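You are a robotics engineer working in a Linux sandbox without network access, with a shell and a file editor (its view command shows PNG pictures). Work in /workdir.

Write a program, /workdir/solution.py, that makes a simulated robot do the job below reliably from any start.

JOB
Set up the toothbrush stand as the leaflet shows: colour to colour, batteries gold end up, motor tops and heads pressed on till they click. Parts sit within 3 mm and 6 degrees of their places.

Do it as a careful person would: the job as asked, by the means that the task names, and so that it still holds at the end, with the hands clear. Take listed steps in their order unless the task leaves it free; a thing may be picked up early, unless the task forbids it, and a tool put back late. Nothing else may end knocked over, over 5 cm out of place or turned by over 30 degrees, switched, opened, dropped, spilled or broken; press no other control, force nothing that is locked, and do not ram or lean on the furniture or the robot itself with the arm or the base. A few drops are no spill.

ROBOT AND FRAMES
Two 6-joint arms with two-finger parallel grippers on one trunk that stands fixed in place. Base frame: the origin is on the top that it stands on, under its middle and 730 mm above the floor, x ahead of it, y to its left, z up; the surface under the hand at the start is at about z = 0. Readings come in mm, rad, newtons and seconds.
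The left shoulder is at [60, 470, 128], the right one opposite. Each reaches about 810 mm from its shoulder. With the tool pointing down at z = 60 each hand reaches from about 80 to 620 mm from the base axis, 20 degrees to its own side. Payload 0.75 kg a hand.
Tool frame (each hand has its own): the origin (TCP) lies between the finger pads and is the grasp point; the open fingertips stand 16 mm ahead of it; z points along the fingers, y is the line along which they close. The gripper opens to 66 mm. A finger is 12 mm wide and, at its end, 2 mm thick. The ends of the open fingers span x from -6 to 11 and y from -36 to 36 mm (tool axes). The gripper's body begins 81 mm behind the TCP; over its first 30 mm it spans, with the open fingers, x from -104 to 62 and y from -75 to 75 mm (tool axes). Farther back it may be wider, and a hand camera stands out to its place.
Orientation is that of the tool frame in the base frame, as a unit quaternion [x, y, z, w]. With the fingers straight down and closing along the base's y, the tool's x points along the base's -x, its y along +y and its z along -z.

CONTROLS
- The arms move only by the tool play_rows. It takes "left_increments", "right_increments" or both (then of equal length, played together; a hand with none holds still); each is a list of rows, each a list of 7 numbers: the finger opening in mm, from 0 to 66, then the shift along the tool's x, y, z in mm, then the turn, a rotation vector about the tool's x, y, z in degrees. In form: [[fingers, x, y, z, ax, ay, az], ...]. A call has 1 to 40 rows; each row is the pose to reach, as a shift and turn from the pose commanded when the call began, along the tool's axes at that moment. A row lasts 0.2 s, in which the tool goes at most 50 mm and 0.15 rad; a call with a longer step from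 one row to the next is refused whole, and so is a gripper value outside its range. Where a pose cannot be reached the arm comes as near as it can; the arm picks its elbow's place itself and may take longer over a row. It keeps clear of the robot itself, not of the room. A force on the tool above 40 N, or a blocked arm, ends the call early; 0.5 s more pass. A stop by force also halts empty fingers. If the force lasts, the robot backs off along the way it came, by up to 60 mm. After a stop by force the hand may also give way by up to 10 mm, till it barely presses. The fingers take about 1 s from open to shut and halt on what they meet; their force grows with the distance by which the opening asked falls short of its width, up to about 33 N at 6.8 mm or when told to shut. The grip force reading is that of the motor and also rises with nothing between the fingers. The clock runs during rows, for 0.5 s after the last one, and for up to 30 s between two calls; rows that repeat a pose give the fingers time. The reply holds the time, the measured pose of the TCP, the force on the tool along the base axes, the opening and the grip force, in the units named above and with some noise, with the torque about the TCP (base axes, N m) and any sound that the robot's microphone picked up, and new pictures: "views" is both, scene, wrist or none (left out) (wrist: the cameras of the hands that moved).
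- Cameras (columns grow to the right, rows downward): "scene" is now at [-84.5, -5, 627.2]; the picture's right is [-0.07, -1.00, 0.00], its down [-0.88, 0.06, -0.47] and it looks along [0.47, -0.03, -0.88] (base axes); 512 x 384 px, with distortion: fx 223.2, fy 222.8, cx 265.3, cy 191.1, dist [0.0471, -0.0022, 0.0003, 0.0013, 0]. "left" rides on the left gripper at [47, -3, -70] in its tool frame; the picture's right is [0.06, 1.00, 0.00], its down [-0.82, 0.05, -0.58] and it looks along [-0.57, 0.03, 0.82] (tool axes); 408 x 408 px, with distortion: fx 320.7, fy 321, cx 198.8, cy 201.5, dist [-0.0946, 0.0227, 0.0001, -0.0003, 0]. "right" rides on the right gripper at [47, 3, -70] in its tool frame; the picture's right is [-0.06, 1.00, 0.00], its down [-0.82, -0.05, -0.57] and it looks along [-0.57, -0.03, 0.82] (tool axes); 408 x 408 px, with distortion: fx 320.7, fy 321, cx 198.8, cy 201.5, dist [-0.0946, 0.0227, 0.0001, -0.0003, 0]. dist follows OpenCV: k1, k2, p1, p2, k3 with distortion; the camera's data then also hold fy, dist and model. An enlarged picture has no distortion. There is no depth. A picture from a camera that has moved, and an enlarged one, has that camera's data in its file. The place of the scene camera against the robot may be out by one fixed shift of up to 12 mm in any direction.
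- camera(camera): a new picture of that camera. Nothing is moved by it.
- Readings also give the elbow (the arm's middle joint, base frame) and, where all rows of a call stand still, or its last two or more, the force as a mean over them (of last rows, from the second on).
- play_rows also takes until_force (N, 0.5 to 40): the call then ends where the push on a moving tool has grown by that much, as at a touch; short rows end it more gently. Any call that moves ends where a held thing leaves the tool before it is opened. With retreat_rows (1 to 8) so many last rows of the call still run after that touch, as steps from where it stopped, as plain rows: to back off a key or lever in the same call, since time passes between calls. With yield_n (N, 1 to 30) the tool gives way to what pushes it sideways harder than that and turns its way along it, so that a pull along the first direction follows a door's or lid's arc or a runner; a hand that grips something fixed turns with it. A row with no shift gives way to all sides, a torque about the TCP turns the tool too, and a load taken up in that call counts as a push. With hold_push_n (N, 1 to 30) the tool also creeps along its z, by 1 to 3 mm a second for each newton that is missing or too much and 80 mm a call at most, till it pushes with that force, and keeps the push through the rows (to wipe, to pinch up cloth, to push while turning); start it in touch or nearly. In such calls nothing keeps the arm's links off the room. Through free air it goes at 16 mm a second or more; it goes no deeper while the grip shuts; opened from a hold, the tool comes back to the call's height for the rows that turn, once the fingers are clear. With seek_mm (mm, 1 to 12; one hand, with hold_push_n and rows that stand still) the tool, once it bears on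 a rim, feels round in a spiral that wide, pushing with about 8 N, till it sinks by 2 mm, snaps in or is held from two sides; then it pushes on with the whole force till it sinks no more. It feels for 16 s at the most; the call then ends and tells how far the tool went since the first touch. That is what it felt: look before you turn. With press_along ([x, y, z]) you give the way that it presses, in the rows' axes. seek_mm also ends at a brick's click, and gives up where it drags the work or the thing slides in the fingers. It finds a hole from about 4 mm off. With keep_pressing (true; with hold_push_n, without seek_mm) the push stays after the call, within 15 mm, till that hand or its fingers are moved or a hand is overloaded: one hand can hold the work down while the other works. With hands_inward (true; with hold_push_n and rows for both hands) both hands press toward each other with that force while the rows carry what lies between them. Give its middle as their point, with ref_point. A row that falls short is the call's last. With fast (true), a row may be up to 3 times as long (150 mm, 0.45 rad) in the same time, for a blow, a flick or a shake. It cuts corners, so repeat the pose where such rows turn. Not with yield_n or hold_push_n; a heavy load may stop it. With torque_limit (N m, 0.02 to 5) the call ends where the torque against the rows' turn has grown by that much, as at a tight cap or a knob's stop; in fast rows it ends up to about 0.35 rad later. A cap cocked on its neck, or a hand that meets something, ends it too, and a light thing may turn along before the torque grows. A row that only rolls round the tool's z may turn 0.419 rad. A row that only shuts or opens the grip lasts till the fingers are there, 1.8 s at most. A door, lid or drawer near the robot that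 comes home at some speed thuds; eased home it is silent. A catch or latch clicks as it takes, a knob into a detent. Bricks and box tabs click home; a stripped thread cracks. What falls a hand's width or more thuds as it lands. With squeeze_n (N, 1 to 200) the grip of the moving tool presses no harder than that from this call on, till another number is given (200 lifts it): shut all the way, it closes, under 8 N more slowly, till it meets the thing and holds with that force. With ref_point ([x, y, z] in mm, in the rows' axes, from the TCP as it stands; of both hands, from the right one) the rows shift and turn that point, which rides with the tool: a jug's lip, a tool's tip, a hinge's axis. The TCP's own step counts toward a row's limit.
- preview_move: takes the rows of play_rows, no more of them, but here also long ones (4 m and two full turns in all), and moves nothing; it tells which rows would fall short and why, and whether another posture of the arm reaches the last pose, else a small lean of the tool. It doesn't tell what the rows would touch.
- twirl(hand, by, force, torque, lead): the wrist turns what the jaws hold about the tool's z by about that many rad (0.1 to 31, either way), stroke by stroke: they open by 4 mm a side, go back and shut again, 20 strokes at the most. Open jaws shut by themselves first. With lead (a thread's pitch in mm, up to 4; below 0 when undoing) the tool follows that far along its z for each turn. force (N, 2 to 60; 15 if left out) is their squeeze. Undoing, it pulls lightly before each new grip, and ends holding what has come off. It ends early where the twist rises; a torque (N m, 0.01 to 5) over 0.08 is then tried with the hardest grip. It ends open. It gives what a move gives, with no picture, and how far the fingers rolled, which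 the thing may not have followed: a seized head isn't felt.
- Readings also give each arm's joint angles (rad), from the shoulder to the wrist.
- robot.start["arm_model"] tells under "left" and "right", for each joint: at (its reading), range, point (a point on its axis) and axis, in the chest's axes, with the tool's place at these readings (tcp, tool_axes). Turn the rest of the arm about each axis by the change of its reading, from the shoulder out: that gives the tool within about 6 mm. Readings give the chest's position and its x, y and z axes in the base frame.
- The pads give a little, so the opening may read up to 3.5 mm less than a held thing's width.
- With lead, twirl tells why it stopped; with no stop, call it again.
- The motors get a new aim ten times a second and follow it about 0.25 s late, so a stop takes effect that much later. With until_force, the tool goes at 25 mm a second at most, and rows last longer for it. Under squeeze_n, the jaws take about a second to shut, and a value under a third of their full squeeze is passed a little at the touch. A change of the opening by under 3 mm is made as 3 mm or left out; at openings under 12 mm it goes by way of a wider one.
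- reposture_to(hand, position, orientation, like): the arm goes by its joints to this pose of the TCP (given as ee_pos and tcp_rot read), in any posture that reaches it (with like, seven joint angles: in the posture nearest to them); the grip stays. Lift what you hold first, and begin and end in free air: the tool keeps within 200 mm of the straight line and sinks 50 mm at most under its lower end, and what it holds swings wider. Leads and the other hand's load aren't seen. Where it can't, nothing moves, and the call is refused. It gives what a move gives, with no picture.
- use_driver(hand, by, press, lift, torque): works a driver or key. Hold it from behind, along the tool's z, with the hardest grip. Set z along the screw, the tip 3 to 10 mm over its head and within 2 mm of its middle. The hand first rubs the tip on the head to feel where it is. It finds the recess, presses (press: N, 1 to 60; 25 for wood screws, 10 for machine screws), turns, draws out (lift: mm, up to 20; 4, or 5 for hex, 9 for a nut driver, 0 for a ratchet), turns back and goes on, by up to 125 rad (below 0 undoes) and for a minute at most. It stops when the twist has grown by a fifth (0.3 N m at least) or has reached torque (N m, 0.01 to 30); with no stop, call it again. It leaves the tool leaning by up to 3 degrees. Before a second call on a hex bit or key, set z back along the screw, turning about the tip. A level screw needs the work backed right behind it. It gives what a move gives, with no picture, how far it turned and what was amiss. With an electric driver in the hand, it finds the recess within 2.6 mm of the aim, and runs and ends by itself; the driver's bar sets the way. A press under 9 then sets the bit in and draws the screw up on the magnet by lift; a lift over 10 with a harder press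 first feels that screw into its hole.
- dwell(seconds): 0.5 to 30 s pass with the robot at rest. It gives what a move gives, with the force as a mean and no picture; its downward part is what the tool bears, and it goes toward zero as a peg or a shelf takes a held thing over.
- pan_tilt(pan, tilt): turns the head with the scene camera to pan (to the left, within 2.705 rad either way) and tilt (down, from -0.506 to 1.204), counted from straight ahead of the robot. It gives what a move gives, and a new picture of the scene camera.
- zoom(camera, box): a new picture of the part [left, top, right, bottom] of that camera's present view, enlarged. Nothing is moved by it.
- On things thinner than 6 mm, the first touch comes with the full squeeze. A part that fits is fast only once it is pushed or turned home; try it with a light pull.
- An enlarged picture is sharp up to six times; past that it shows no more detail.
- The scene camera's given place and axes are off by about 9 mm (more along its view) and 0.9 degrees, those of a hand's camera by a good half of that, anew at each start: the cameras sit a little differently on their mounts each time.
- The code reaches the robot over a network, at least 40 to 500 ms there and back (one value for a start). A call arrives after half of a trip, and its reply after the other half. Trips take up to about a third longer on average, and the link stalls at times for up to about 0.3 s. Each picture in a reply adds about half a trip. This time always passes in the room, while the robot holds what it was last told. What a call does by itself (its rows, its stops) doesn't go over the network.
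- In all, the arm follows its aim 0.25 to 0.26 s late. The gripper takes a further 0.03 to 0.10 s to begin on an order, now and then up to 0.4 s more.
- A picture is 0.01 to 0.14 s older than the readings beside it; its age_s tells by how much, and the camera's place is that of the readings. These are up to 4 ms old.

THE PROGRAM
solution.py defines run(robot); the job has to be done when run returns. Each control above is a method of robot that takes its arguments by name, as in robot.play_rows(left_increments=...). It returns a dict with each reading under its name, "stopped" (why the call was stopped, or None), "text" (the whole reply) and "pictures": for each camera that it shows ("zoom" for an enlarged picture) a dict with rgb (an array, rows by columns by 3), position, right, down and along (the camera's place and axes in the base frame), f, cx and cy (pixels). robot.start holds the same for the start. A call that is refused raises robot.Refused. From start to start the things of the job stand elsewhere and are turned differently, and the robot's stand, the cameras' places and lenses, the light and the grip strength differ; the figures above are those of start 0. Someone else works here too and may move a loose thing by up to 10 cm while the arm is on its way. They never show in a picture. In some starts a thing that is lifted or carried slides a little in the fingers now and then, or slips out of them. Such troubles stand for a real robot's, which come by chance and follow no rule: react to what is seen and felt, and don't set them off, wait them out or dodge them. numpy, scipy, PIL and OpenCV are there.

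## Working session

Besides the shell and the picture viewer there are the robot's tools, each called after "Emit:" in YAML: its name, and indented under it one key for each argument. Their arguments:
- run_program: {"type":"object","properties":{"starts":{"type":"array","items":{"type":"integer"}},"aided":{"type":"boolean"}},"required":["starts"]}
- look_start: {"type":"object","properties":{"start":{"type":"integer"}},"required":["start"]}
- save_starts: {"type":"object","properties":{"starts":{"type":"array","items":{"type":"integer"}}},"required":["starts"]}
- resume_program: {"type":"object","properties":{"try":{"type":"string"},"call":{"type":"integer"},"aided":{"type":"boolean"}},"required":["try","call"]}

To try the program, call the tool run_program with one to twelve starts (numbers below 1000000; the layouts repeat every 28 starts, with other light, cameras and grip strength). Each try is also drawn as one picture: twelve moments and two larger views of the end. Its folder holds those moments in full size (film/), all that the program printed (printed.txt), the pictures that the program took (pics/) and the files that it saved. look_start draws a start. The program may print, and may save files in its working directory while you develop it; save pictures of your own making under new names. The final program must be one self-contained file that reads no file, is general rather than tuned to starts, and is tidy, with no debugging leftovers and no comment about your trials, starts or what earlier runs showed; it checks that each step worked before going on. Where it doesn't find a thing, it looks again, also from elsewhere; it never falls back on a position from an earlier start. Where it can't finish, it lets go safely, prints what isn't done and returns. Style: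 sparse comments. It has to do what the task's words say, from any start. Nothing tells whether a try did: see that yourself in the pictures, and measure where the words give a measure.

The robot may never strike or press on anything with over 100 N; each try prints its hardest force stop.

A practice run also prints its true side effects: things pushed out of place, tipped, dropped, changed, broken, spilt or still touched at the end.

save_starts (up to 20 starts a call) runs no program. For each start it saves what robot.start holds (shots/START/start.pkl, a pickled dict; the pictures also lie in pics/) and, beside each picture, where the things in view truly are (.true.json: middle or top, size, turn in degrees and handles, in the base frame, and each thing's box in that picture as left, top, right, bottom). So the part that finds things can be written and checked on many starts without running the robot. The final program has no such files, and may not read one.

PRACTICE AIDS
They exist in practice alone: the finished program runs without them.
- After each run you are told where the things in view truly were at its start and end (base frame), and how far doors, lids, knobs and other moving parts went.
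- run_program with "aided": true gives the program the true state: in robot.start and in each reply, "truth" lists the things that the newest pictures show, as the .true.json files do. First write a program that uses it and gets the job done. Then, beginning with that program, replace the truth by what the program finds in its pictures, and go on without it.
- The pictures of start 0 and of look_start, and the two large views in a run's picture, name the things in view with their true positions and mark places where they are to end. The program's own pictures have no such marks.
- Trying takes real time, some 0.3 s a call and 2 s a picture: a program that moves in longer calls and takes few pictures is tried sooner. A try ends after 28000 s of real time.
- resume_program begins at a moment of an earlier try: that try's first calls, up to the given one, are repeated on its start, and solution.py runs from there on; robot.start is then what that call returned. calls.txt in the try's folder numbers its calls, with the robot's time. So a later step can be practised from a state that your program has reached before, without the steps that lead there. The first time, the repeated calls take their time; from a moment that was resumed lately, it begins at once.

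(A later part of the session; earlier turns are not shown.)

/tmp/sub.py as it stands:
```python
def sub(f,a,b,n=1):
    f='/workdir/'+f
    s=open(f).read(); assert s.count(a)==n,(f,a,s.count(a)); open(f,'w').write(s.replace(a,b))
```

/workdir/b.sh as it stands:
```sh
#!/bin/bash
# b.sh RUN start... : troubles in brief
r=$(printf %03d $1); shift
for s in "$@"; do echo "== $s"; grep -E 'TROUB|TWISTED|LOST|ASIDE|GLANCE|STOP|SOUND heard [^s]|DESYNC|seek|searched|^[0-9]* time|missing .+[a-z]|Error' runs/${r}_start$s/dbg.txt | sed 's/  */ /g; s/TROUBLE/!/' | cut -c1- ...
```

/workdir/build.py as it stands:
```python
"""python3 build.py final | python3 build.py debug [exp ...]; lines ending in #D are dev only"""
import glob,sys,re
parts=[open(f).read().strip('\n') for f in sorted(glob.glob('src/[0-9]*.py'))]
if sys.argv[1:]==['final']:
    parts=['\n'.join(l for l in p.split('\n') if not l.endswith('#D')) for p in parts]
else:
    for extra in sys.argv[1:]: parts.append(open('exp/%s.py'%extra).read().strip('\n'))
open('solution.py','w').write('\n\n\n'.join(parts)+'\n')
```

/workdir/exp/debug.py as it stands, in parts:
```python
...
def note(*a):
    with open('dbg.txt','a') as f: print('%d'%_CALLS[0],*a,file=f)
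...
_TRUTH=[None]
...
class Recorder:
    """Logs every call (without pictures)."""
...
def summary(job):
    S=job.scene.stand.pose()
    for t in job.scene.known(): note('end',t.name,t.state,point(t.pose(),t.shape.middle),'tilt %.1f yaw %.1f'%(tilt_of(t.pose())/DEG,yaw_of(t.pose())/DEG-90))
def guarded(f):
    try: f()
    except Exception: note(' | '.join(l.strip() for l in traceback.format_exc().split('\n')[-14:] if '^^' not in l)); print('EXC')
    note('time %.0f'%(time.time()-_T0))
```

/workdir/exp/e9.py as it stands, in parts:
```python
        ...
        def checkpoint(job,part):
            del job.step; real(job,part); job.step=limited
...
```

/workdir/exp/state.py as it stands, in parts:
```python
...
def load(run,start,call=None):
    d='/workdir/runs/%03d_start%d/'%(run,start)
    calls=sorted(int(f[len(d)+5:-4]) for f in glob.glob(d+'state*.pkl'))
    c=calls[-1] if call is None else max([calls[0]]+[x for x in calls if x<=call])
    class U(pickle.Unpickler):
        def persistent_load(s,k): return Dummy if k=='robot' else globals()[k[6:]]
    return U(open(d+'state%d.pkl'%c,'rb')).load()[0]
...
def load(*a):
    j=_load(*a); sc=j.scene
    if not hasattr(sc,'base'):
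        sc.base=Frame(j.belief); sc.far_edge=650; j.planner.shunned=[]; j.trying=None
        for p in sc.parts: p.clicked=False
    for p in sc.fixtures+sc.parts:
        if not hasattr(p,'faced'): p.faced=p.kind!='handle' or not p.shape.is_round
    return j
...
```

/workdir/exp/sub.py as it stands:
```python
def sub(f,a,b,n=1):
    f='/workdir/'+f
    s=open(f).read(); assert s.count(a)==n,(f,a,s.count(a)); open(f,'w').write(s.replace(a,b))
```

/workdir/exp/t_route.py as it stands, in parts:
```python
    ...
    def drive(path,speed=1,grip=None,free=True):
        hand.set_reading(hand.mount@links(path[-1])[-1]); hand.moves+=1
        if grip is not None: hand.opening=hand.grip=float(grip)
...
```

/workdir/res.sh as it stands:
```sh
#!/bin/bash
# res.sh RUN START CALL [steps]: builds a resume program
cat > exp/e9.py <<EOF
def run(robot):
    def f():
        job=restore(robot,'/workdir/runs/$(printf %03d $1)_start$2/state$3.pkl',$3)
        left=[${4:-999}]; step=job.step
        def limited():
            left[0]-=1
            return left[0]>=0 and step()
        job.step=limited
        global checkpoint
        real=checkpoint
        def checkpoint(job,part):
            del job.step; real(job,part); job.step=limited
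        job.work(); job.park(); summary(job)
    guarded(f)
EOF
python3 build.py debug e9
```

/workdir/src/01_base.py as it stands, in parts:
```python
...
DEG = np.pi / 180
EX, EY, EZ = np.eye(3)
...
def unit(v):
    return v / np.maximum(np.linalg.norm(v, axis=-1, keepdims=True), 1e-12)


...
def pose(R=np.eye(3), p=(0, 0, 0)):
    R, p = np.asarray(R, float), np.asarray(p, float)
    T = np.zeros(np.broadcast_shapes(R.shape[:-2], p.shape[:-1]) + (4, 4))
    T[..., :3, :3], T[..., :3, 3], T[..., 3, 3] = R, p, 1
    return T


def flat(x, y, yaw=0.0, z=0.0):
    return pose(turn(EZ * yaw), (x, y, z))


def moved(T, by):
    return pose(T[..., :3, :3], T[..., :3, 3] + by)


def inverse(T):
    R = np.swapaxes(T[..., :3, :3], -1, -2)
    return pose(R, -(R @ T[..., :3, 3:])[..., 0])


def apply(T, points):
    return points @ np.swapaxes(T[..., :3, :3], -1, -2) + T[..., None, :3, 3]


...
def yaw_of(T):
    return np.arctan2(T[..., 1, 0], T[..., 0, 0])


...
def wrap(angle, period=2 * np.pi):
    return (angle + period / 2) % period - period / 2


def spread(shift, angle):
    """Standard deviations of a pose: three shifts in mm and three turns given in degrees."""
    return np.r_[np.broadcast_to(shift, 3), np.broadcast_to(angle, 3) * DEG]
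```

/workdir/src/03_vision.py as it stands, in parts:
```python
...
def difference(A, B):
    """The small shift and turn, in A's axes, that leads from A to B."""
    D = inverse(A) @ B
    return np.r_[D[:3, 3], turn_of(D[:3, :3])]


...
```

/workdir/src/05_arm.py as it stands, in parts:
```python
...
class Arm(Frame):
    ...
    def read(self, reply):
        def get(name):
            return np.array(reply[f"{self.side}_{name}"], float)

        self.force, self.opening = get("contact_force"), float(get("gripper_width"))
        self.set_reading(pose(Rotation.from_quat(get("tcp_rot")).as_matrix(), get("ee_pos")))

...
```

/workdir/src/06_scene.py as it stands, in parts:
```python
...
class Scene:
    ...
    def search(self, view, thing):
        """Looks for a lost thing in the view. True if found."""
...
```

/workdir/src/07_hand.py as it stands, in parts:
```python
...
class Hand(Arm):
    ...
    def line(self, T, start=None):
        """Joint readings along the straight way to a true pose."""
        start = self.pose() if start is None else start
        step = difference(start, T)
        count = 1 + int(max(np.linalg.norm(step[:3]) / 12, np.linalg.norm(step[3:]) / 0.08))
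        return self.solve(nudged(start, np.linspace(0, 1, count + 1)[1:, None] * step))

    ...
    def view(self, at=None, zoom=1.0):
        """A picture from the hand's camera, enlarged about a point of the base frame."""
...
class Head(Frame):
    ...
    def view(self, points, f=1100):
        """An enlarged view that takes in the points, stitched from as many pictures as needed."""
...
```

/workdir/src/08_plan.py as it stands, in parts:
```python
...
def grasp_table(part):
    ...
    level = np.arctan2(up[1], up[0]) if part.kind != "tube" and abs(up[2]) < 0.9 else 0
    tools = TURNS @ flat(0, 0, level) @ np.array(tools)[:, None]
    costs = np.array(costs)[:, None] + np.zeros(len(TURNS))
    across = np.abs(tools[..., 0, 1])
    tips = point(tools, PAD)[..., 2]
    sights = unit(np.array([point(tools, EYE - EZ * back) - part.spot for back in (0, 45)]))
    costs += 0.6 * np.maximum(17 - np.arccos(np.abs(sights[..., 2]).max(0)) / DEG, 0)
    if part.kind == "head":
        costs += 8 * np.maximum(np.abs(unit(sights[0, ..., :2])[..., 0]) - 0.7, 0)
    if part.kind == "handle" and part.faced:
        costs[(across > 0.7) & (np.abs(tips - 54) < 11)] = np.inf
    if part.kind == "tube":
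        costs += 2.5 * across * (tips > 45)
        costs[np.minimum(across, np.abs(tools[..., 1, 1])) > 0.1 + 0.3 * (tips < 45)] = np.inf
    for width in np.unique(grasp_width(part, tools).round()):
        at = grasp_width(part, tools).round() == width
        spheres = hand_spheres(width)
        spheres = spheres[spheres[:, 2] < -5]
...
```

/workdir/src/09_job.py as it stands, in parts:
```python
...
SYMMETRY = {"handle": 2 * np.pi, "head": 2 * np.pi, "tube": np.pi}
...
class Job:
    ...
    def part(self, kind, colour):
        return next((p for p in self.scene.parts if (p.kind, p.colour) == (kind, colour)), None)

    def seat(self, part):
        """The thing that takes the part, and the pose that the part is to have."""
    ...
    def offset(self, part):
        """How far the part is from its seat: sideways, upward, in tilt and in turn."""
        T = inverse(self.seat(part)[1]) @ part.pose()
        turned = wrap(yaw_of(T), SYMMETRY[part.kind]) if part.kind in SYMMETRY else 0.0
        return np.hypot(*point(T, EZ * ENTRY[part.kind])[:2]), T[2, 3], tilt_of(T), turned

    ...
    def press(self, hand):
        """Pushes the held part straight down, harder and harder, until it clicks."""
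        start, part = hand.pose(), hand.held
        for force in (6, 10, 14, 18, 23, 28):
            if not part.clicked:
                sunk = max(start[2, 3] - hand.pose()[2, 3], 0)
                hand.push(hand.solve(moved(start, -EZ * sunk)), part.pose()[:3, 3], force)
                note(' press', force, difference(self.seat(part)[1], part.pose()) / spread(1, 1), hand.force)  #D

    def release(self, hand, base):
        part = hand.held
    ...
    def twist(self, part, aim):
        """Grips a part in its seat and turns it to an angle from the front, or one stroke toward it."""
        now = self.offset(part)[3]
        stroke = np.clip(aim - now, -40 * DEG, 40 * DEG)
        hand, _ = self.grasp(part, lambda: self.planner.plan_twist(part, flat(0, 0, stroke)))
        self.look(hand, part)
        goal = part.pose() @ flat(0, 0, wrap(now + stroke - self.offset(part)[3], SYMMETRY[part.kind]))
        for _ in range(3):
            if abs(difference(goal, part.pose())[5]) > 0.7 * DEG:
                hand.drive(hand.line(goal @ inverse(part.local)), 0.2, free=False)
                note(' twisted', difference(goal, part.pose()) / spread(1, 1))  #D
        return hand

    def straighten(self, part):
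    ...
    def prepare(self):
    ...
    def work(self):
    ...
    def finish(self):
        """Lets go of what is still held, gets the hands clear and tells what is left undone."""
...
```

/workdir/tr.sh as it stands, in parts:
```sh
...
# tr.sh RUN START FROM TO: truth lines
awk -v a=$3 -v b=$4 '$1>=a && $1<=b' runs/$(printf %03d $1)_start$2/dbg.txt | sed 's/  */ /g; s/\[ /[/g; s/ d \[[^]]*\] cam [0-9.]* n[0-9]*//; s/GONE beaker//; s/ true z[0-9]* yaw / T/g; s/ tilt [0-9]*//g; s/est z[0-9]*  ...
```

View /tmp/a.png

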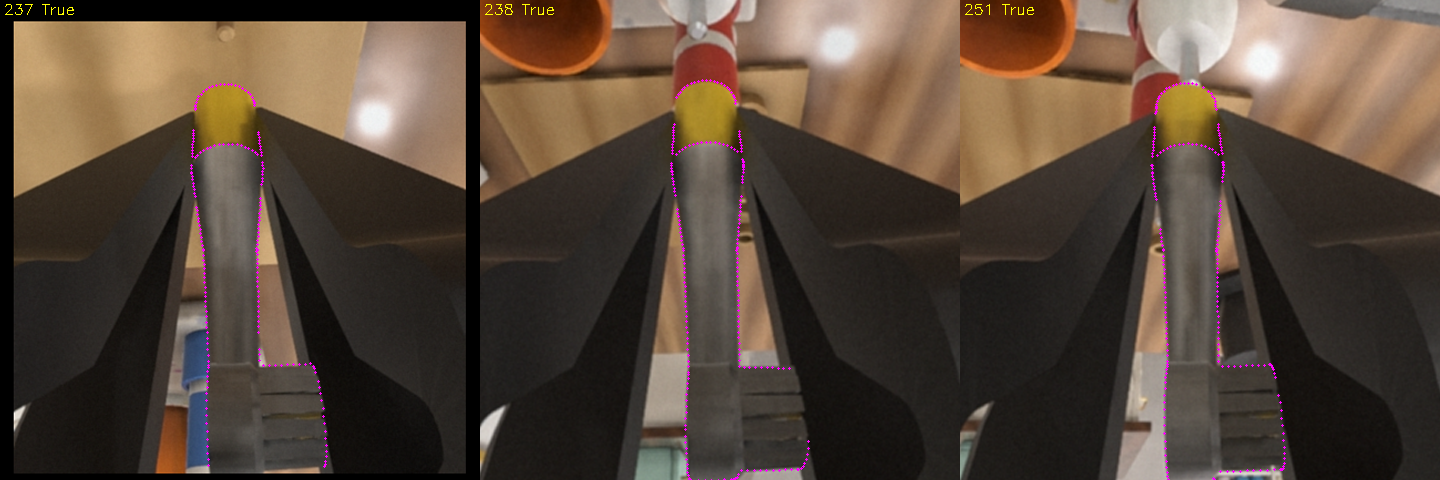

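```bash
cd /workdir && python3 - <<'E'
exec(open('exp/sub.py').read())
sub('src/08_plan.py',"""        costs += 8 * np.maximum(np.abs(unit(sights[0, ..., :2])[..., 0]) - 0.7, 0)
""","""        frontal = np.abs(unit(sights[0, ..., :2])[..., 0])
        costs += 8 * np.maximum(frontal - 0.7, 0) + 1.5 * (frontal < 0.3)
""")
E
cat > exp/trace.py <<'E'
def traced(job):
    def say(tag,part):
        c=part.colour; T=job.seat(job.part('top',c))[1]
        job.head.view(apply(T,np.array([[0,0,-20],[0,0,80.]])),990)
        things=_TRUTH[0]['things'] if isinstance(_TRUTH[0],dict) else _TRUTH[0]
        got={t['name'].split()[-1]:t for t in things if t['name'].startswith(c)}
        note('TR',c,tag,*['%s %d/%d'%(k,got[k]['yaw'],got[k]['tilt']) if k in got else k+' ?' for k in('top','head')],'est %.1f %.1f'%(yaw_of(job.part('handle',c).pose())/DEG-90,yaw_of(job.part('head',c).pose())/DEG-90),'handle',got.get('handle',{}).get('yaw'))
    on=[None]
    for name in('set_grip','push','drive'):
        def wrapped(hand,*a,_f=getattr(Hand,name),_n=name,**k):
            if on[0] and _n=='set_grip' and not hand.held: say('before',on[0])
            r=_f(hand,*a,**k)
            if on[0] and (_n!='drive' or hand.held): say(_n,on[0])
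            return r
        setattr(Hand,name,wrapped)
    for name in('fasten','straighten'):
        def outer(j,part,_f=getattr(Job,name)):
            on[0]=part if part.colour else None
            try: _f(j,part)
            finally:
                if on[0]: say('end',part)
                on[0]=None
        setattr(Job,name,outer)
def run(robot):
    def f():
        job=Job(Recorder(robot)); traced(job); job.prepare(); job.work(); job.finish(); checkpoint(job,job.scene.stand); summary(job)
    guarded(f)
E
python3 build.py debug trace
```

```text
(no output)
```

Emit:
run_program:
  starts: [28,29,30,31,32,37]
  aided: true

```text
start 28: the program ran to its end; ended at 1361 s after 830 calls; force stops 0; side effects: none; picture: runs/027_start28/film.png
truly, at the start (base frame, mm): red brush handle middle [258.0, 306.0, 47.0], turned 178.0 degrees; black brush battery middle [202.0, 382.0, 7.0], turned -1.0 degrees; yellow brush handle middle [331.0, 290.0, 47.0], turned -147.0 degrees; black brush battery middle [275.0, 260.0, 33.0], turned -32.0 degrees; green brush handle middle [213.0, 186.0, 47.0], turned 67.0 degrees; black brush battery middle [325.0, 330.0, 33.0], turned 66.0 degrees; blue brush handle middle [292.0, 205.0, 47.0], turned -122.0 degrees; black brush battery middle [249.0, 123.0, 25.0], turned 148.0 degrees; orange rinse beaker middle [355.0, 210.0, 46.0], turned -90.0 degrees; teal toothpaste tube middle [291.0, -271.0, 63.0], turned 25.0 degrees; red motor top middle [404.0, -286.0, 13.0], turned -48.0 degrees; red brush head middle [199.0, -362.0, 41.0], turned -93.0 degrees; yellow motor top middle [330.0, -143.0, 13.0], turned 106.0 degrees; yellow brush head middle [201.0, -308.0, 41.0], turned -93.0 degrees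; green motor top middle [402.0, -168.0, 13.0], turned 104.0 degrees; green brush head middle [204.0, -254.0, 41.0], turned -93.0 degrees
truly, at the end (base frame, mm): red brush handle middle [241.0, 61.0, 55.0], turned -88.0 degrees; yellow brush handle middle [241.0, 7.0, 55.0], turned -89.0 degrees; black brush battery middle [241.0, 61.0, 83.0], turned -29.0 degrees; green brush handle middle [241.0, -47.0, 55.0], turned -88.0 degrees; black brush battery middle [242.0, 7.0, 83.0], turned 64.0 degrees; blue brush handle middle [241.0, -101.0, 55.0], turned -90.0 degrees; orange rinse beaker middle [302.0, 34.0, 54.0], turned -101.0 degrees; teal toothpaste tube middle [303.0, -75.0, 71.0], turned -90.0 degrees; red motor top middle [241.0, 61.0, 124.0], turned -134.0 degrees; red brush head middle [240.0, 61.0, 171.0], turned -93.0 degrees; yellow motor top middle [241.0, 7.0, 124.0], turned 164.0 degrees; yellow brush head middle [240.0, 7.0, 171.0], turned -88.0 degrees; green motor top middle [241.0, -47.0, 124.0], turned -2.0 degrees; green brush head middle [239.0, -47.0, 171.0], turned -92.0 degrees; blue motor top middle [241.0, -101.0, 124.0], turned -148.0 degrees; blue brush head middle [240.0, -101.0, 171.0], turned -92.0 degrees

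start 29: the program ran to its end; ended at 1330 s after 818 calls; force stops 0; side effects: none; picture: runs/027_start29/film.png
truly, at the start (base frame, mm): red brush handle middle [388.0, 366.0, 47.0], turned -128.0 degrees; black brush battery middle [384.0, 322.0, 33.0], turned -32.0 degrees; yellow brush handle middle [357.0, 429.0, 47.0], turned -136.0 degrees; black brush battery middle [248.0, 325.0, 33.0], turned -133.0 degrees; green brush handle middle [288.0, 245.0, 47.0], turned 150.0 degrees; black brush battery middle [352.0, 305.0, 33.0], turned 171.0 degrees; blue brush handle middle [295.0, 420.0, 47.0], turned -70.0 degrees; black brush battery middle [474.0, 339.0, 7.0], turned -90.0 degrees; orange rinse beaker middle [478.0, 245.0, 42.0], turned 105.0 degrees; teal toothpaste tube middle [437.0, -209.0, 63.0], turned 72.0 degrees; red motor top middle [409.0, -266.0, 21.0], turned -133.0 degrees; red brush head middle [263.0, -261.0, 41.0], turned -90.0 degrees; yellow motor top middle [371.0, -61.0, 18.0], turned 142.0 degrees; yellow brush head middle [263.0, -207.0, 41.0], turned -90.0 degrees; green motor top middle [316.0, -149.0, 21.0], turned 163.0 degrees; green brush head middle [263.0, -153.0, 41.0], turned -90.0 degrees
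truly, at the end (base frame, mm): red brush handle middle [291.0, 161.0, 55.0], turned -90.0 degrees; black brush battery middle [290.0, 107.0, 83.0], turned -50.0 degrees; yellow brush handle middle [291.0, 107.0, 55.0], turned -87.0 degrees; green brush handle middle [291.0, 54.0, 55.0], turned -89.0 degrees; black brush battery middle [291.0, 53.0, 83.0], turned 156.0 degrees; blue brush handle middle [291.0, -1.0, 55.0], turned -90.0 degrees; black brush battery middle [291.0, -1.0, 83.0], turned 3.0 degrees; orange rinse beaker middle [354.0, 134.0, 54.0], turned -31.0 degrees; teal toothpaste tube middle [354.0, 26.0, 71.0], turned 90.0 degrees; red motor top middle [291.0, 161.0, 124.0], turned 104.0 degrees; red brush head middle [289.0, 161.0, 171.0], turned -91.0 degrees; yellow motor top middle [291.0, 107.0, 124.0], turned -72.0 degrees; yellow brush head middle [289.0, 107.0, 171.0], turned -89.0 degrees; green motor top middle [291.0, 54.0, 124.0], turned -39.0 degrees; green brush head middle [289.0, 54.0, 171.0], turned -88.0 degrees; blue motor top middle [291.0, -1.0, 124.0], turned -49.0 degrees

start 30: the program ran to its end; ended at 1709 s after 991 calls; force stops 0; side effects: none; picture: runs/027_start30/film.png
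truly, at the start (base frame, mm): red brush handle middle [313.0, 252.0, 47.0], turned 116.0 degrees; black brush battery middle [377.0, 329.0, 33.0], turned -142.0 degrees; yellow brush handle middle [273.0, 444.0, 13.0], turned -179.0 degrees; black brush battery middle [271.0, 293.0, 33.0], turned 81.0 degrees; green brush handle middle [429.0, 114.0, 13.0], turned 27.0 degrees; black brush battery middle [384.0, 382.0, 33.0], turned -26.0 degrees; blue brush handle middle [314.0, 324.0, 47.0], turned -45.0 degrees; black brush battery middle [236.0, 254.0, 33.0], turned 86.0 degrees; orange rinse beaker middle [432.0, 253.0, 46.0], turned -154.0 degrees; teal toothpaste tube middle [363.0, -235.0, 63.0], turned -165.0 degrees; red motor top middle [385.0, -327.0, 21.0], turned 175.0 degrees; red brush head middle [247.0, -310.0, 41.0], turned -94.0 degrees; yellow motor top middle [343.0, -302.0, 21.0], turned 64.0 degrees; yellow brush head middle [250.0, -256.0, 41.0], turned -94.0 degrees; green motor top middle [466.0, -109.0, 13.0], turned -170.0 degrees; green brush head middle [254.0, -202.0, 41.0], turned -94.0 degrees
truly, at the end (base frame, mm): red brush handle middle [291.0, 111.0, 55.0], turned -93.0 degrees; black brush battery middle [292.0, 57.0, 83.0], turned -153.0 degrees; yellow brush handle middle [291.0, 57.0, 55.0], turned -89.0 degrees; black brush battery middle [292.0, 3.0, 83.0], turned 81.0 degrees; green brush handle middle [291.0, 4.0, 55.0], turned -94.0 degrees; black brush battery middle [291.0, 111.0, 83.0], turned -39.0 degrees; blue brush handle middle [291.0, -50.0, 55.0], turned -88.0 degrees; orange rinse beaker middle [353.0, 85.0, 54.0], turned -163.0 degrees; teal toothpaste tube middle [353.0, -25.0, 71.0], turned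 -89.0 degrees; red motor top middle [291.0, 111.0, 124.0], turned 75.0 degrees; red brush head middle [289.0, 111.0, 171.0], turned -87.0 degrees; yellow motor top middle [291.0, 57.0, 124.0], turned -159.0 degrees; yellow brush head middle [289.0, 57.0, 171.0], turned -88.0 degrees; green motor top middle [291.0, 4.0, 124.0], turned 36.0 degrees; green brush head middle [290.0, 3.0, 171.0], turned -84.0 degrees; blue motor top middle [291.0, -50.0, 124.0], turned -97.0 degrees

start 31: the program ran to its end; ended at 1597 s after 840 calls; force stops 0; side effects: none; picture: runs/027_start31/film.png
truly, at the start (base frame, mm): red brush handle middle [292.0, 210.0, 47.0], turned -104.0 degrees; black brush battery middle [392.0, 248.0, 33.0], turned -44.0 degrees; yellow brush handle middle [398.0, 312.0, 47.0], turned -78.0 degrees; black brush battery middle [297.0, 360.0, 25.0], turned 21.0 degrees; green brush handle middle [321.0, 95.0, 28.0], turned -129.0 degrees; black brush battery middle [297.0, 256.0, 33.0], turned -101.0 degrees; blue brush handle middle [296.0, 295.0, 47.0], turned 123.0 degrees; black brush battery middle [426.0, 260.0, 33.0], turned 161.0 degrees; orange rinse beaker middle [392.0, 176.0, 46.0], turned -105.0 degrees; teal toothpaste tube middle [403.0, -190.0, 63.0], turned -96.0 degrees; red motor top middle [382.0, -380.0, 21.0], turned -180.0 degrees; red brush head middle [257.0, -350.0, 41.0], turned -91.0 degrees; yellow motor top middle [154.0, -223.0, 13.0], turned -7.0 degrees; yellow brush head middle [258.0, -296.0, 41.0], turned -91.0 degrees; green motor top middle [352.0, -268.0, 21.0], turned 56.0 degrees; green brush head middle [259.0, -242.0, 41.0], turned -91.0 degrees
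truly, at the end (base frame, mm): red brush handle middle [291.0, 61.0, 55.0], turned -91.0 degrees; black brush battery middle [292.0, -46.0, 83.0], turned -110.0 degrees; yellow brush handle middle [291.0, 8.0, 55.0], turned -91.0 degrees; green brush handle middle [291.0, -47.0, 55.0], turned -89.0 degrees; black brush battery middle [291.0, 8.0, 83.0], turned -89.0 degrees; blue brush handle middle [291.0, -101.0, 55.0], turned -91.0 degrees; orange rinse beaker middle [353.0, 34.0, 54.0], turned -105.0 degrees; teal toothpaste tube middle [353.0, -73.0, 71.0], turned -90.0 degrees; red motor top middle [291.0, 61.0, 124.0], turned -119.0 degrees; red brush head middle [289.0, 61.0, 171.0], turned -87.0 degrees; yellow motor top middle [291.0, 8.0, 124.0], turned -69.0 degrees; yellow brush head middle [289.0, 7.0, 171.0], turned -88.0 degrees; green motor top middle [291.0, -47.0, 124.0], turned -79.0 degrees; green brush head middle [290.0, -46.0, 171.0], turned -92.0 degrees; blue motor top middle [291.0, -101.0, 124.0], turned -36.0 degrees; blue brush head middle [289.0, -100.0, 171.0], turned -92.0 degrees

start 32: the program ran to its end; ended at 1315 s after 740 calls; force stops 0; side effects: none; picture: runs/027_start32/film.png
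truly, at the start (base frame, mm): red brush handle middle [292.0, 374.0, 47.0], turned 73.0 degrees; black brush battery middle [290.0, 451.0, 33.0], turned 12.0 degrees; yellow brush handle middle [387.0, 553.0, 13.0], turned -4.0 degrees; black brush battery middle [206.0, 453.0, 33.0], turned 14.0 degrees; green brush handle middle [186.0, 324.0, 47.0], turned -57.0 degrees; black brush battery middle [198.0, 384.0, 33.0], turned -15.0 degrees; blue brush handle middle [351.0, 455.0, 47.0], turned 51.0 degrees; black brush battery middle [322.0, 282.0, 33.0], turned -16.0 degrees; orange rinse beaker middle [253.0, 308.0, 46.0], turned 14.0 degrees; teal toothpaste tube middle [332.0, -224.0, 63.0], turned 58.0 degrees; red motor top middle [432.0, -102.0, 13.0], turned 142.0 degrees; red brush head middle [199.0, -200.0, 41.0], turned -93.0 degrees; yellow motor top middle [450.0, -152.0, 13.0], turned 167.0 degrees; yellow brush head middle [202.0, -146.0, 41.0], turned -93.0 degrees; green motor top middle [319.0, -104.0, 21.0], turned -177.0 degrees; green brush head middle [205.0, -93.0, 41.0], turned -93.0 degrees
truly, at the end (base frame, mm): red brush handle middle [241.0, 211.0, 55.0], turned -89.0 degrees; black brush battery middle [241.0, 211.0, 83.0], turned 11.0 degrees; yellow brush handle middle [241.0, 157.0, 55.0], turned -90.0 degrees; black brush battery middle [240.0, 49.0, 83.0], turned 167.0 degrees; green brush handle middle [241.0, 103.0, 55.0], turned -91.0 degrees; blue brush handle middle [241.0, 49.0, 55.0], turned -90.0 degrees; black brush battery middle [241.0, 158.0, 83.0], turned -37.0 degrees; orange rinse beaker middle [303.0, 183.0, 54.0], turned 4.0 degrees; teal toothpaste tube middle [303.0, 77.0, 71.0], turned 88.0 degrees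; red motor top middle [241.0, 211.0, 124.0], turned -52.0 degrees; red brush head middle [239.0, 211.0, 171.0], turned -90.0 degrees; yellow motor top middle [241.0, 157.0, 124.0], turned -4.0 degrees; yellow brush head middle [239.0, 157.0, 171.0], turned -89.0 degrees; green motor top middle [241.0, 103.0, 124.0], turned -121.0 degrees; green brush head middle [240.0, 103.0, 171.0], turned -91.0 degrees; blue motor top middle [241.0, 49.0, 124.0], turned -13.0 degrees

start 37: the program ran to its end; ended at 1926 s after 1252 calls; force stops 0; side effects: none; picture: runs/027_start37/film.png
truly, at the start (base frame, mm): red brush handle middle [345.0, 503.0, 47.0], turned -178.0 degrees; black brush battery middle [292.0, 586.0, 7.0], turned 180.0 degrees; yellow brush handle middle [291.0, 511.0, 47.0], turned -149.0 degrees; black brush battery middle [389.0, 478.0, 33.0], turned -115.0 degrees; green brush handle middle [504.0, 493.0, 13.0], turned 95.0 degrees; black brush battery middle [265.0, 467.0, 33.0], turned -69.0 degrees; blue brush handle middle [377.0, 548.0, 47.0], turned 151.0 degrees; black brush battery middle [440.0, 360.0, 33.0], turned 85.0 degrees; orange rinse beaker middle [405.0, 410.0, 46.0], turned -90.0 degrees; teal toothpaste tube middle [455.0, -71.0, 55.0], turned -40.0 degrees; red motor top middle [216.0, -57.0, 21.0], turned -91.0 degrees; red brush head middle [255.0, -157.0, 41.0], turned -89.0 degrees; yellow motor top middle [342.0, -131.0, 21.0], turned 108.0 degrees; yellow brush head middle [254.0, -103.0, 41.0], turned -89.0 degrees; green motor top middle [386.0, -44.0, 21.0], turned 25.0 degrees; green brush head middle [253.0, -49.0, 41.0], turned -89.0 degrees
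truly, at the end (base frame, mm): red brush handle middle [291.0, 261.0, 55.0], turned -87.0 degrees; yellow brush handle middle [291.0, 207.0, 55.0], turned -92.0 degrees; black brush battery middle [291.0, 207.0, 83.0], turned -118.0 degrees; green brush handle middle [291.0, 153.0, 55.0], turned -90.0 degrees; black brush battery middle [292.0, 261.0, 83.0], turned -67.0 degrees; blue brush handle middle [291.0, 99.0, 55.0], turned -89.0 degrees; black brush battery middle [291.0, 153.0, 83.0], turned 80.0 degrees; orange rinse beaker middle [352.0, 234.0, 54.0], turned -90.0 degrees; teal toothpaste tube middle [353.0, 127.0, 71.0], turned 92.0 degrees; red motor top middle [291.0, 261.0, 124.0], turned -114.0 degrees; red brush head middle [290.0, 261.0, 171.0], turned -89.0 degrees; yellow motor top middle [291.0, 207.0, 124.0], turned -69.0 degrees; yellow brush head middle [289.0, 207.0, 171.0], turned -90.0 degrees; green motor top middle [291.0, 153.0, 124.0], turned 94.0 degrees; green brush head middle [289.0, 153.0, 171.0], turned -89.0 degrees; blue motor top middle [291.0, 99.0, 124.0], turned -110.0 degrees
Not done: the red head is not in its place.
```

```bash
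cd /workdir; ./b.sh 27 28 29 30 31 32 37; cat > /tmp/t5.py <<'E'
import glob,re,sys
for f in sorted(glob.glob('/workdir/runs/%03d_*/dbg.txt'%int(sys.argv[1]))):
    cur=None; out=[]; base=None
    for l in open(f):
        w=l.split()
        if '=====' in l: cur=w[2:4]; out=[]; base=None
        if len(w)>1 and w[1]=='TR':
            m=re.search(r'top (\S+) head (\S+) est (\S+) (\S+) handle (\S+)',l)
            if '?' in m[1]: continue
            t=int(m[1].split('/')[0]); base=t if base is None else base
            h='?' if '?' in m[2] else int(m[2].split('/')[0])+90
            if not out: out.append('H%s e%.0f,%.0f:'%(int(float(m[5]))+90 if m[5]!='None' else '?',float(m[3])+90,float(m[4])+90))
            out.append('%s%d,%s'%(w[3][0],t-base,h))
            if w[3]=='end': print(f[23:25],w[0],*cur,*out)
E
python3 /tmp/t5.py 27
```

```text
== 28
483 searched seat [ 0.7 -1.1 0.2 0.1] | 774 searched seat [1.7 0.2 0.4 0.5] | 828 TWISTED red handle [8.7 4.9] [ 0.9 -2.4] | 830 time 1161 | 
== 29
465 searched seat [ 0.8 -0.4 0.3 4.4] | (+1) 490 TWISTED tube [4.5] [-0.6] | (+1) 818 time 1113 | 
== 30
115 ! the red handle is not home | 375 GLANCE red top 123 | 375 ! the red top has been moved | 389 LOST red top | 519 searched seat [ 0.8 -0.6 0.3 1.2] | 677 TWISTED blue handle [ 1.3 -5. ] [ 4.2 -0.5] | 698 TWISTED blue handle [ 4.2 -0.5] [7. 2.3] | 720 TWISTED blue handle [7. 2.3] [ 4.5 -0.3] | 743 TWISTED blue handle [ 4.5 -0.3] [ 3.2 -1.6] | 942 searched seat [ 1.2 -2.5 0.5 1.7] | 989 TWISTED green handle [-4.8 1.7] [-4.5 2.1] | 991 time 1354 | 
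== 31
425 searched seat [ 1.2 -0.5 0.4 -0.1] | 619 TWISTED green handle [4.4 0.9] [ 0.7 -2.7] | 639 TWISTED blue handle [-4.2 -0.5] [-0.2 4. ] | 658 TWISTED blue handle [-0.2 4. ] [-0.6 3.3] | 782 searched seat [ 0.3 -1.7 0.8 0.1] | 838 TWISTED yellow handle [1.3 4.5] [-1.7 1.3] | 840 time 1231 | 
== 32
66 ! nowhere to put the tube | 472 searched seat [ 0.4 -0.7 0.3 -2.1] | 706 searched seat [ 0.5 -2.3 1.6 0.9] | 740 time 1041 | 
== 37
285 searched True 95 | 535 searched seat [ 0.9 -0.6 0.5 9.7] | (+1) 559 TWISTED tube [10.4] [2.5] | 775 ! the red head is not home | (+2) 963 TWISTED red handle [-8.3] [-0.9] | (+2) 1128 TWISTED red handle [4.7] [-0.5] | (+1) 1221 searched seat [ 1. -2. 0.7 3.6] | 1252 time 1600 | 
28 555 green head H1 e0,-1: b0,-1 s0,-1 d2,1 p2,1 p2,0 p2,-1 s1,-2 e1,-2
28 681 yellow head H0 e1,1: b0,0 s0,0 d1,1 p1,1 p1,1 p1,2 s1,2 e1,2
28 759 red head H3 e3,-4: b0,-4 s0,-4 d5,1 p5,2 p5,3 p5,4 s5,4 e5,4
28 829 red handle H9 e8,5: b0,4 s0,4 d-7,-3 s-7,-3 e-7,-3
29 607 green head H-1 e-1,0: b0,-1 s1,0 d2,1 p2,1 p2,1 p2,2 s2,2 e2,2
29 682 red head H0 e0,0: b0,0 s0,0 d-1,-1 p-1,-1 p-1,-1 p-1,-1 s-1,0 e-1,0
29 763 yellow head H2 e2,-1: b0,-1 s0,-1 d1,0 p1,0 p1,1 p1,1 s1,1 e1,1
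30 770 green head H0 e-2,9: b0,11 s1,12 d-6,2 p-6,2 p-6,3 p-6,4 s-6,4 e-6,4
30 847 red head H-1 e-0,2: b0,2 s0,3 d-3,0 p-3,0 p-3,2 p-2,3 s-2,3 e-2,3
30 927 yellow head H0 e-0,-2: b0,-2 s0,-1 p0,0 p0,1 p1,2 s1,2 e1,2
30 990 green handle H-6 e-5,1: b0,4 s0,4 d2,6 s2,6 e2,6
31 493 green head H2 e1,-4: b0,0 s0,0 d1,1 p1,1 p1,1 p1,1 s1,1 e1,1
31 620 green handle H4 e4,0: b0,1 s1,1 d-3,-2 s-3,-2 e-3,-2
31 686 yellow head H0 e-1,-0: b0,0 s0,1 d1,1 p1,1 p1,3 p1,4 s1,5 e1,5
31 767 red head H0 e1,1: b0,1 s0,1 d-2,0 p-2,0 p-2,0 p-1,3 s-1,3 e-1,3
31 839 yellow handle H1 e1,4: b0,5 s0,5 d-2,2 s-2,2 e-2,2
32 586 green head H0 e0,4: b0,1 s0,1 d-2,-1 p-2,-1 p-2,-1 p-2,-1 s-2,-1 e-2,-1
32 639 yellow head H0 e0,-1: b0,0 s0,0 p0,0 p0,0 p0,0 s0,1 e0,1
32 691 red head H1 e-1,-2: b0,-1 s0,-1 p0,-1 p0,0 p0,0 s0,0 e0,0
37 664 green head H0 e2,2: b0,1 s0,1 p0,1 p0,1 p0,1 s0,1 e0,1
37 718 yellow head H1 e3,4: b0,2 s0,2 d-3,0 p-3,0 p-3,0 p-3,0 s-3,0 e-3,0
37 775 red head H1 e2,1: b0,0 s0,0 p0,0 p0,0 p0,-1 p-1,-1 p-1,-2 p-2,-4 s-3,-4 e-3,-4
37 853 red head H3 e3,2: b0,0 s0,0 p0,0 p0,0 p0,0 p0,1 p1,3 p2,5 s3,5 e3,5
37 925 red head H-1 e0,-1: b0,-2 s0,-3 p0,-3 p0,-3 p0,-3 p-1,-4 p-2,-5 p-3,-7 s-3,-7 e-3,-7
37 964 red handle H-5 e-4,-6: b0,-7 s0,-7 d4,-3 s4,-3 e4,-3
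37 1025 red head H-2 e-0,-5: b0,-4 s0,-4 p0,-4 p0,-4 p0,-4 p0,-4 p0,-4 p0,-4 s0,-4 e0,-4
37 1096 red head H2 e3,1: b0,0 s0,0 d3,3 p3,3 p3,3 p3,3 p3,3 p3,3 p3,3 s3,3 e3,3
37 1129 red handle H5 e6,3: b0,3 s0,3 d-5,-2 s-5,-2 e-5,-2
37 1193 red head H2 e3,1: b0,0 s0,0 d1,1 p1,1 p1,1 p1,1 p1,1 p1,1 p1,1 s1,1 e1,1
```

```bash
cd /workdir && grep -n 'SOUND' runs/027_start37/dbg.txt | tr '\n' ' '; echo; awk '$1>=735 && $1<=790' runs/027_start37/dbg.txt | sed 's/  */ /g; s/\[ /[/g; s/ d \[[^]]*\] cam [0-9.]* n[0-9]*//; s/GONE beaker//; s/ true / T /g' | grep -v ' TR \|button\|plan\|hover at' | cut -c1-150
```

```text
322:367 SOUND heard snap 364:414 SOUND heard snap 406:463 SOUND heard snap 453:517 SOUND heard snap 549:610 SOUND heard snap 606:658 SOUND heard snap 664:712 SOUND heard snap 
735 v242 True handle T z55 yaw -89 tilt 0 est z55 yaw -88.6 tilt 0 | head T z192 yaw -91 tilt 3 est z193 yaw -88.8 tilt 1
735 hover [0. -0.9 21.1 -0.3 -0. 0. ]
736 entered [1.8 -1.1 9.3 -0.6 -0.2 0.2] [1.4 -0.9 9.2]
737 down [3.7 -4. 6.7 -1.4 -1. 0.2] [-1.9 2.1 12.5]
738 v243 True handle T z55 yaw -89 tilt 3 est z55 yaw -88.6 tilt 0 | head T z178 yaw -91 tilt 5 est z178 yaw -88.8 tilt 2
738 seen down [4.2 -4.1 6.8 -1.6 -1. -0. ]
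741 v244 True handle T z55 yaw -89 tilt 0 est z55 yaw -87.7 tilt 0 | head T z178 yaw -90 tilt 1 est z177 yaw -88.5 tilt 1
741 SET red head [1.9 5.5 0.3 0.4] False
743 v245 True handle T z55 yaw -89 tilt 0 est z55 yaw -88.2 tilt 0 | head T z178 yaw -90 tilt 1 est z178 yaw -87.1 tilt 1
745 v246 True handle T z55 yaw -89 tilt 0 est z55 yaw -88.3 tilt 0 | head T z178 yaw -90 tilt 1 est z178 yaw -87.6 tilt 1
747 v247 True  handle T z55 yaw -89 tilt 0 est z55 yaw -88.2 tilt 0 | head T z178 yaw -90 tilt 1 est z178 yaw -88.2 tilt 1
747 PERCHED red head [0.1 6.5 1.1 0.6]
747 ===== red head 998s
750 v248 True handle T z55 yaw -89 tilt 0 est z55 yaw -88.2 tilt 0 | head T z178 yaw -90 tilt 1 est z178 yaw -88.5 tilt 1
752 v249 True handle T z55 yaw -89 tilt 0 est z55 yaw -88.1 tilt 0 | head T z178 yaw -90 tilt 1 est z178 yaw -88.4 tilt 1
754 v250 True handle T z55 yaw -89 tilt 0 est z55 yaw -88.0 tilt 0 | head T z178 yaw -90 tilt 1 est z178 yaw -88.6 tilt 2
754 at grasp [0.5 -0.6 0.8 0. -0.3 -0.1]
757 closed 11.2 want 11.8 32.9
758 v251 True handle T z55 yaw -89 tilt 0 est z55 yaw -88.0 tilt 0 | head T z178 yaw -90 tilt 1 est z177 yaw -88.9 tilt 2
760 press 6 [-0.4 1.3 4.4 -2. -0. -0.1] [1.1 -1.7 8.2]
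762 press 10 [-0.5 1.9 3.2 -1.7 0. -0.1] [0.6 -0.5 12.5]
764 press 14 [-1.3 2. 0.8 -1.8 0.3 -0. ] [2.1 -1.8 12.8]
766 press 18 [-1.4 1.8 -1.8 -1.7 0.4 -0.1] [0.1 -0.5 18.3]
768 press 23 [-1. 1.5 -2.1 -1.9 0.3 -0. ] [3.1 -3.7 26.5]
770 press 28 [-1.1 1.9 -3.3 -1.8 0.2 -0. ] [3. -2.3 29.2]
774 v252 True handle T z55 yaw -92 tilt 0 est z55 yaw -88.5 tilt 0 | head T z171 yaw -94 tilt 0 est z169 yaw -88.6 tilt 1
774 SET red head [1. -2.9 1.4 0.1] False
775 TROUBLE the red head is not home
789 survey 253 missing []
789 ===== red head 1040s
```

```bash
cd /workdir && cat > /tmp/t6.py <<'E'
import pickle
f=open('/workdir/runs/027_start37/log.pkl','rb'); n=0
while 1:
    try: name,k,r=pickle.load(f)
    except EOFError: break
    n+=1
    if 762<=n<=768 or n in(711,712): print(n,name,r.get('t'),r.get('heard'),r.get('left_ee_pos'),r.get('left_contact_force'),[k for k in r if k not in('truth',) and 'left' not in k and 'right' not in k] if n in(764,765) else '', r['text'][:100].replace('\n',' ') if name!='zoom' else '')
    if n in range(758,772) and name=='zoom': print('   ',n,[(t['name'][4:],t['centre'],t['tilt']) for t in (r['truth']['things'] if isinstance(r['truth'],dict) else r['truth']) if t['name'].startswith('red')])
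E
python3 /tmp/t6.py
```

```text
711 zoom None None None None  
712 play_rows 1153.5 snap [290.8, 197.2, 158.0] [1.2, 0.4, 13.0]  t: 1153.5 left_ee_pos: [290.8, 197.2, 158.0] left_tcp_rot: [0.49, 0.871, 0.021, 0.027] left_contact_
    758 [('brush handle', [291.0, 261.0, 55.0], 0), ('motor top', [291.0, 262.0, 124.0], 0), ('brush head', [288.0, 262.0, 178.0], 1)]
    760 [('brush handle', [291.0, 261.0, 55.0], 1), ('motor top', [290.0, 262.0, 124.0], 1), ('brush head', [288.0, 263.0, 177.0], 1)]
762 zoom None None None None  
    762 [('brush handle', [291.0, 262.0, 55.0], 1), ('motor top', [290.0, 263.0, 124.0], 1), ('brush head', [288.0, 263.0, 176.0], 1)]
763 play_rows 1225.9 None [291.9, 259.0, 160.8] [2.1, -1.8, 12.8]  t: 1225.9 left_ee_pos: [291.9, 259.0, 160.8] left_tcp_rot: [-0.516, 0.856, -0.024, 0.031] left_conta
764 zoom None None None None ['stopped', 'text', '4.44 times; it has an f, cx and cy of its own'] 
    764 [('brush handle', [291.0, 262.0, 55.0], 1), ('motor top', [289.0, 263.0, 124.0], 1), ('brush head', [287.0, 263.0, 172.0], 0)]
765 play_rows 1227.3 None [291.9, 258.8, 158.2] [0.1, -0.5, 18.3] ['stopped', 'text', 't', 'chest position', 'chest axes', 'head pan, tilt'] t: 1227.3 left_ee_pos: [291.9, 258.8, 158.2] left_tcp_rot: [-0.515, 0.856, -0.023, 0.03] left_contac
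766 zoom None None None None  
    766 [('brush handle', [291.0, 262.0, 55.0], 1), ('motor top', [289.0, 263.0, 123.0], 1), ('brush head', [287.0, 263.0, 171.0], 0)]
767 play_rows 1228.7 None [292.2, 258.6, 157.9] [3.1, -3.7, 26.5]  t: 1228.7 left_ee_pos: [292.2, 258.6, 157.9] left_tcp_rot: [-0.516, 0.856, -0.025, 0.03] left_contac
768 zoom None None None None  
    768 [('brush handle', [291.0, 262.0, 55.0], 1), ('motor top', [290.0, 262.0, 123.0], 1), ('brush head', [288.0, 263.0, 171.0], 1)]
    770 [('brush handle', [291.0, 262.0, 55.0], 1), ('motor top', [290.0, 263.0, 123.0], 1), ('brush head', [287.0, 263.0, 171.0], 1)]
```

```bash
cd /workdir && cat > /tmp/t7.py <<'E'
import glob,re,collections,numpy as np
D=collections.defaultdict(list)
for f in sorted(glob.glob('/workdir/runs/02[0-7]_*/dbg.txt')):
    snapped=False
    for l in open(f):
        l=re.sub(' +',' ',l.strip()).replace('[ ','[')
        if '=====' in l: kind=l.split()[-2]; snapped=False
        if 'SOUND' in l and 'snap' in l: snapped=True
        m=re.match(r'\d+ press (\d+) \[([^\]]*)\]',l)
        if m and not('start37' in f and int(l.split()[0])>755): D[kind,int(m[1]),snapped].append(float(m[2].split()[2]))
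for k in sorted(D): v=np.array(D[k]); print(k,len(v),np.percentile(v,[0,5,50,95,100]).round(1))
E
python3 /tmp/t7.py; ls runs/027_start30/state7* runs/027_start28/state7*; grep '=====' runs/027_start30/dbg.txt | tail -12 | tr '\n' ' '
```

```text
('head', 6, False) 135 [1.  1.9 3.9 5.8 7.5]
('head', 10, False) 131 [0.8 1.1 2.9 4.7 7. ]
('head', 10, True) 4 [-2.2 -2.1 -1.2 -0.2  0. ]
('head', 14, False) 26 [0.8 1.5 2.5 5.7 6.1]
('head', 14, True) 105 [-3.9 -3.1 -1.6 -0.3 -0.1]
('head', 18, False) 1 [5.4 5.4 5.4 5.4 5.4]
('head', 18, True) 25 [-3.3 -3.1 -1.7  0.3  0.7]
('head', 23, False) 1 [3.7 3.7 3.7 3.7 3.7]
('head', 29, True) 1 [-0.8 -0.8 -0.8 -0.8 -0.8]
('top', 6, False) 133 [-2.3 -1.1 -0.2  1.1 11.1]
('top', 10, False) 132 [-2.2 -1.3 -0.4  0.8  9.2]
('top', 10, True) 1 [-0.8 -0.8 -0.8 -0.8 -0.8]
('top', 14, False) 31 [-1.9 -1.6 -0.7  0.6  1.3]
('top', 14, True) 101 [-3.6 -2.3 -1.4 -0.3  1.9]
('top', 18, True) 31 [-5.2 -3.2 -1.7 -0.5  0.4]
runs/027_start28/state701.pkl
runs/027_start28/state734.pkl
runs/027_start28/state759.pkl
runs/027_start28/state78.pkl
runs/027_start30/state721.pkl
runs/027_start30/state744.pkl
runs/027_start30/state770.pkl
runs/027_start30/state792.pkl
699 ===== blue handle 978s 721 ===== blue handle 1005s 744 ===== green head 1032s 770 ===== red head 1064s 792 ===== red head 1090s 821 ===== red head 1138s 847 ===== yellow head 1172s 870 ===== yellow head 1197s 900 ===== yellow head 1242s 927 ===== stand 1275s 971 ===== green handle 1330s 991 ===== stand 1354s 
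```

```bash
cd /workdir && python3 - <<'E'
exec(open('exp/sub.py').read())
f='src/09_job.py'
sub(f,'''                note(' press', force, difference(self.seat(part)[1], part.pose()) / spread(1, 1), hand.force)  #D
''','''                note(' press', force, difference(self.seat(part)[1], part.pose()) / spread(1, 1), hand.force)  #D
        part.clicked |= bool(self.offset(part)[1] < 0.5)  # a click between two calls goes unheard
''')
sub(f,'''        goal = part.pose() @ flat(0, 0, wrap(now + stroke - self.offset(part)[3], SYMMETRY[part.kind]))
        for _ in range(3):
            if abs(difference(goal, part.pose())[5]) > 0.7 * DEG:
                hand.drive(hand.line(goal @ inverse(part.local)), 0.2, free=False)
                note(' twisted', difference(goal, part.pose()) / spread(1, 1))  #D
        return hand
''','''        start, stroke = part.pose(), wrap(now + stroke - self.offset(part)[3], SYMMETRY[part.kind])
        goal = start @ flat(0, 0, stroke)
        if part.kind == "head" and abs(stroke) > 1.5 * DEG:  # lifted, it does not drag the handle along
            for T in (start, goal):
                hand.drive(hand.line(moved(T, EZ * 4) @ inverse(part.local)), 0.2, free=False)
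                note(' lifted', difference(goal, part.pose()) / spread(1, 1))  #D
            hand.drive(hand.line(goal @ inverse(part.local)), 0.2, free=False)
        for _ in range(3 * (part.kind != "head")):
            if abs(difference(goal, part.pose())[5]) > 0.7 * DEG:
                hand.drive(hand.line(goal @ inverse(part.local)), 0.2, free=False)
                note(' twisted', difference(goal, part.pose()) / spread(1, 1))  #D
        return hand
''')
s=open('res.sh').read().replace("left=[","traced(job) if 'T'=='$5' else 0; left=[").replace("debug e9","debug trace e9")
open('res.sh','w').write(s)
s=open('exp/trace.py').read().replace("'handle',got.get('handle',{}).get('yaw'))","'handle',got.get('handle',{}).get('yaw'),'z',[got[k]['centre'][2] for k in('top','head') if k in got])")
open('exp/trace.py','w').write(s)
E
./res.sh 27 30 744 1 T
```

```text
(no output)
```

Emit:
resume_program:
  try: "027_start30"
  call: 744
  aided: true

```text
start 30: the program ran to its end; ended at 1312 s after 30 calls; force stops 0; side effects: none; picture: runs/028_start30/film.png
truly, at the start (base frame, mm): red brush handle middle [313.0, 252.0, 47.0], turned 116.0 degrees; black brush battery middle [377.0, 329.0, 33.0], turned -142.0 degrees; yellow brush handle middle [273.0, 444.0, 13.0], turned -179.0 degrees; black brush battery middle [271.0, 293.0, 33.0], turned 81.0 degrees; green brush handle middle [429.0, 114.0, 13.0], turned 27.0 degrees; black brush battery middle [384.0, 382.0, 33.0], turned -26.0 degrees; blue brush handle middle [314.0, 324.0, 47.0], turned -45.0 degrees; black brush battery middle [236.0, 254.0, 33.0], turned 86.0 degrees; orange rinse beaker middle [432.0, 253.0, 46.0], turned -154.0 degrees; teal toothpaste tube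 middle [363.0, -235.0, 63.0], turned -165.0 degrees; red motor top middle [385.0, -327.0, 21.0], turned 175.0 degrees; red brush head middle [247.0, -310.0, 41.0], turned -94.0 degrees; yellow motor top middle [343.0, -302.0, 21.0], turned 64.0 degrees; yellow brush head middle [250.0, -256.0, 41.0], turned -94.0 degrees; green motor top middle [466.0, -109.0, 13.0], turned -170.0 degrees; green brush head middle [254.0, -202.0, 41.0], turned -94.0 degrees
truly, at the end (base frame, mm): red brush handle middle [291.0, 111.0, 55.0], turned -91.0 degrees; black brush battery middle [291.0, 57.0, 83.0], turned -154.0 degrees; yellow brush handle middle [291.0, 57.0, 55.0], turned -90.0 degrees; black brush battery middle [291.0, 3.0, 83.0], turned 75.0 degrees; green brush handle middle [291.0, 3.0, 55.0], turned -99.0 degrees; black brush battery middle [292.0, 111.0, 83.0], turned -37.0 degrees; blue brush handle middle [291.0, -50.0, 55.0], turned -88.0 degrees; orange rinse beaker middle [353.0, 85.0, 54.0], turned -163.0 degrees; teal toothpaste tube middle [353.0, -25.0, 71.0], turned -89.0 degrees; red motor top middle [291.0, 111.0, 124.0], turned 77.0 degrees; red brush head middle [247.0, -310.0, 41.0], turned -94.0 degrees; yellow motor top middle [291.0, 57.0, 124.0], turned -160.0 degrees; yellow brush head middle [250.0, -256.0, 41.0], turned -94.0 degrees; green motor top middle [291.0, 3.0, 124.0], turned 31.0 degrees; green brush head middle [289.0, 3.0, 171.0], turned -86.0 degrees; blue motor top middle [291.0, -50.0, 124.0], turned -97.0 degrees
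```

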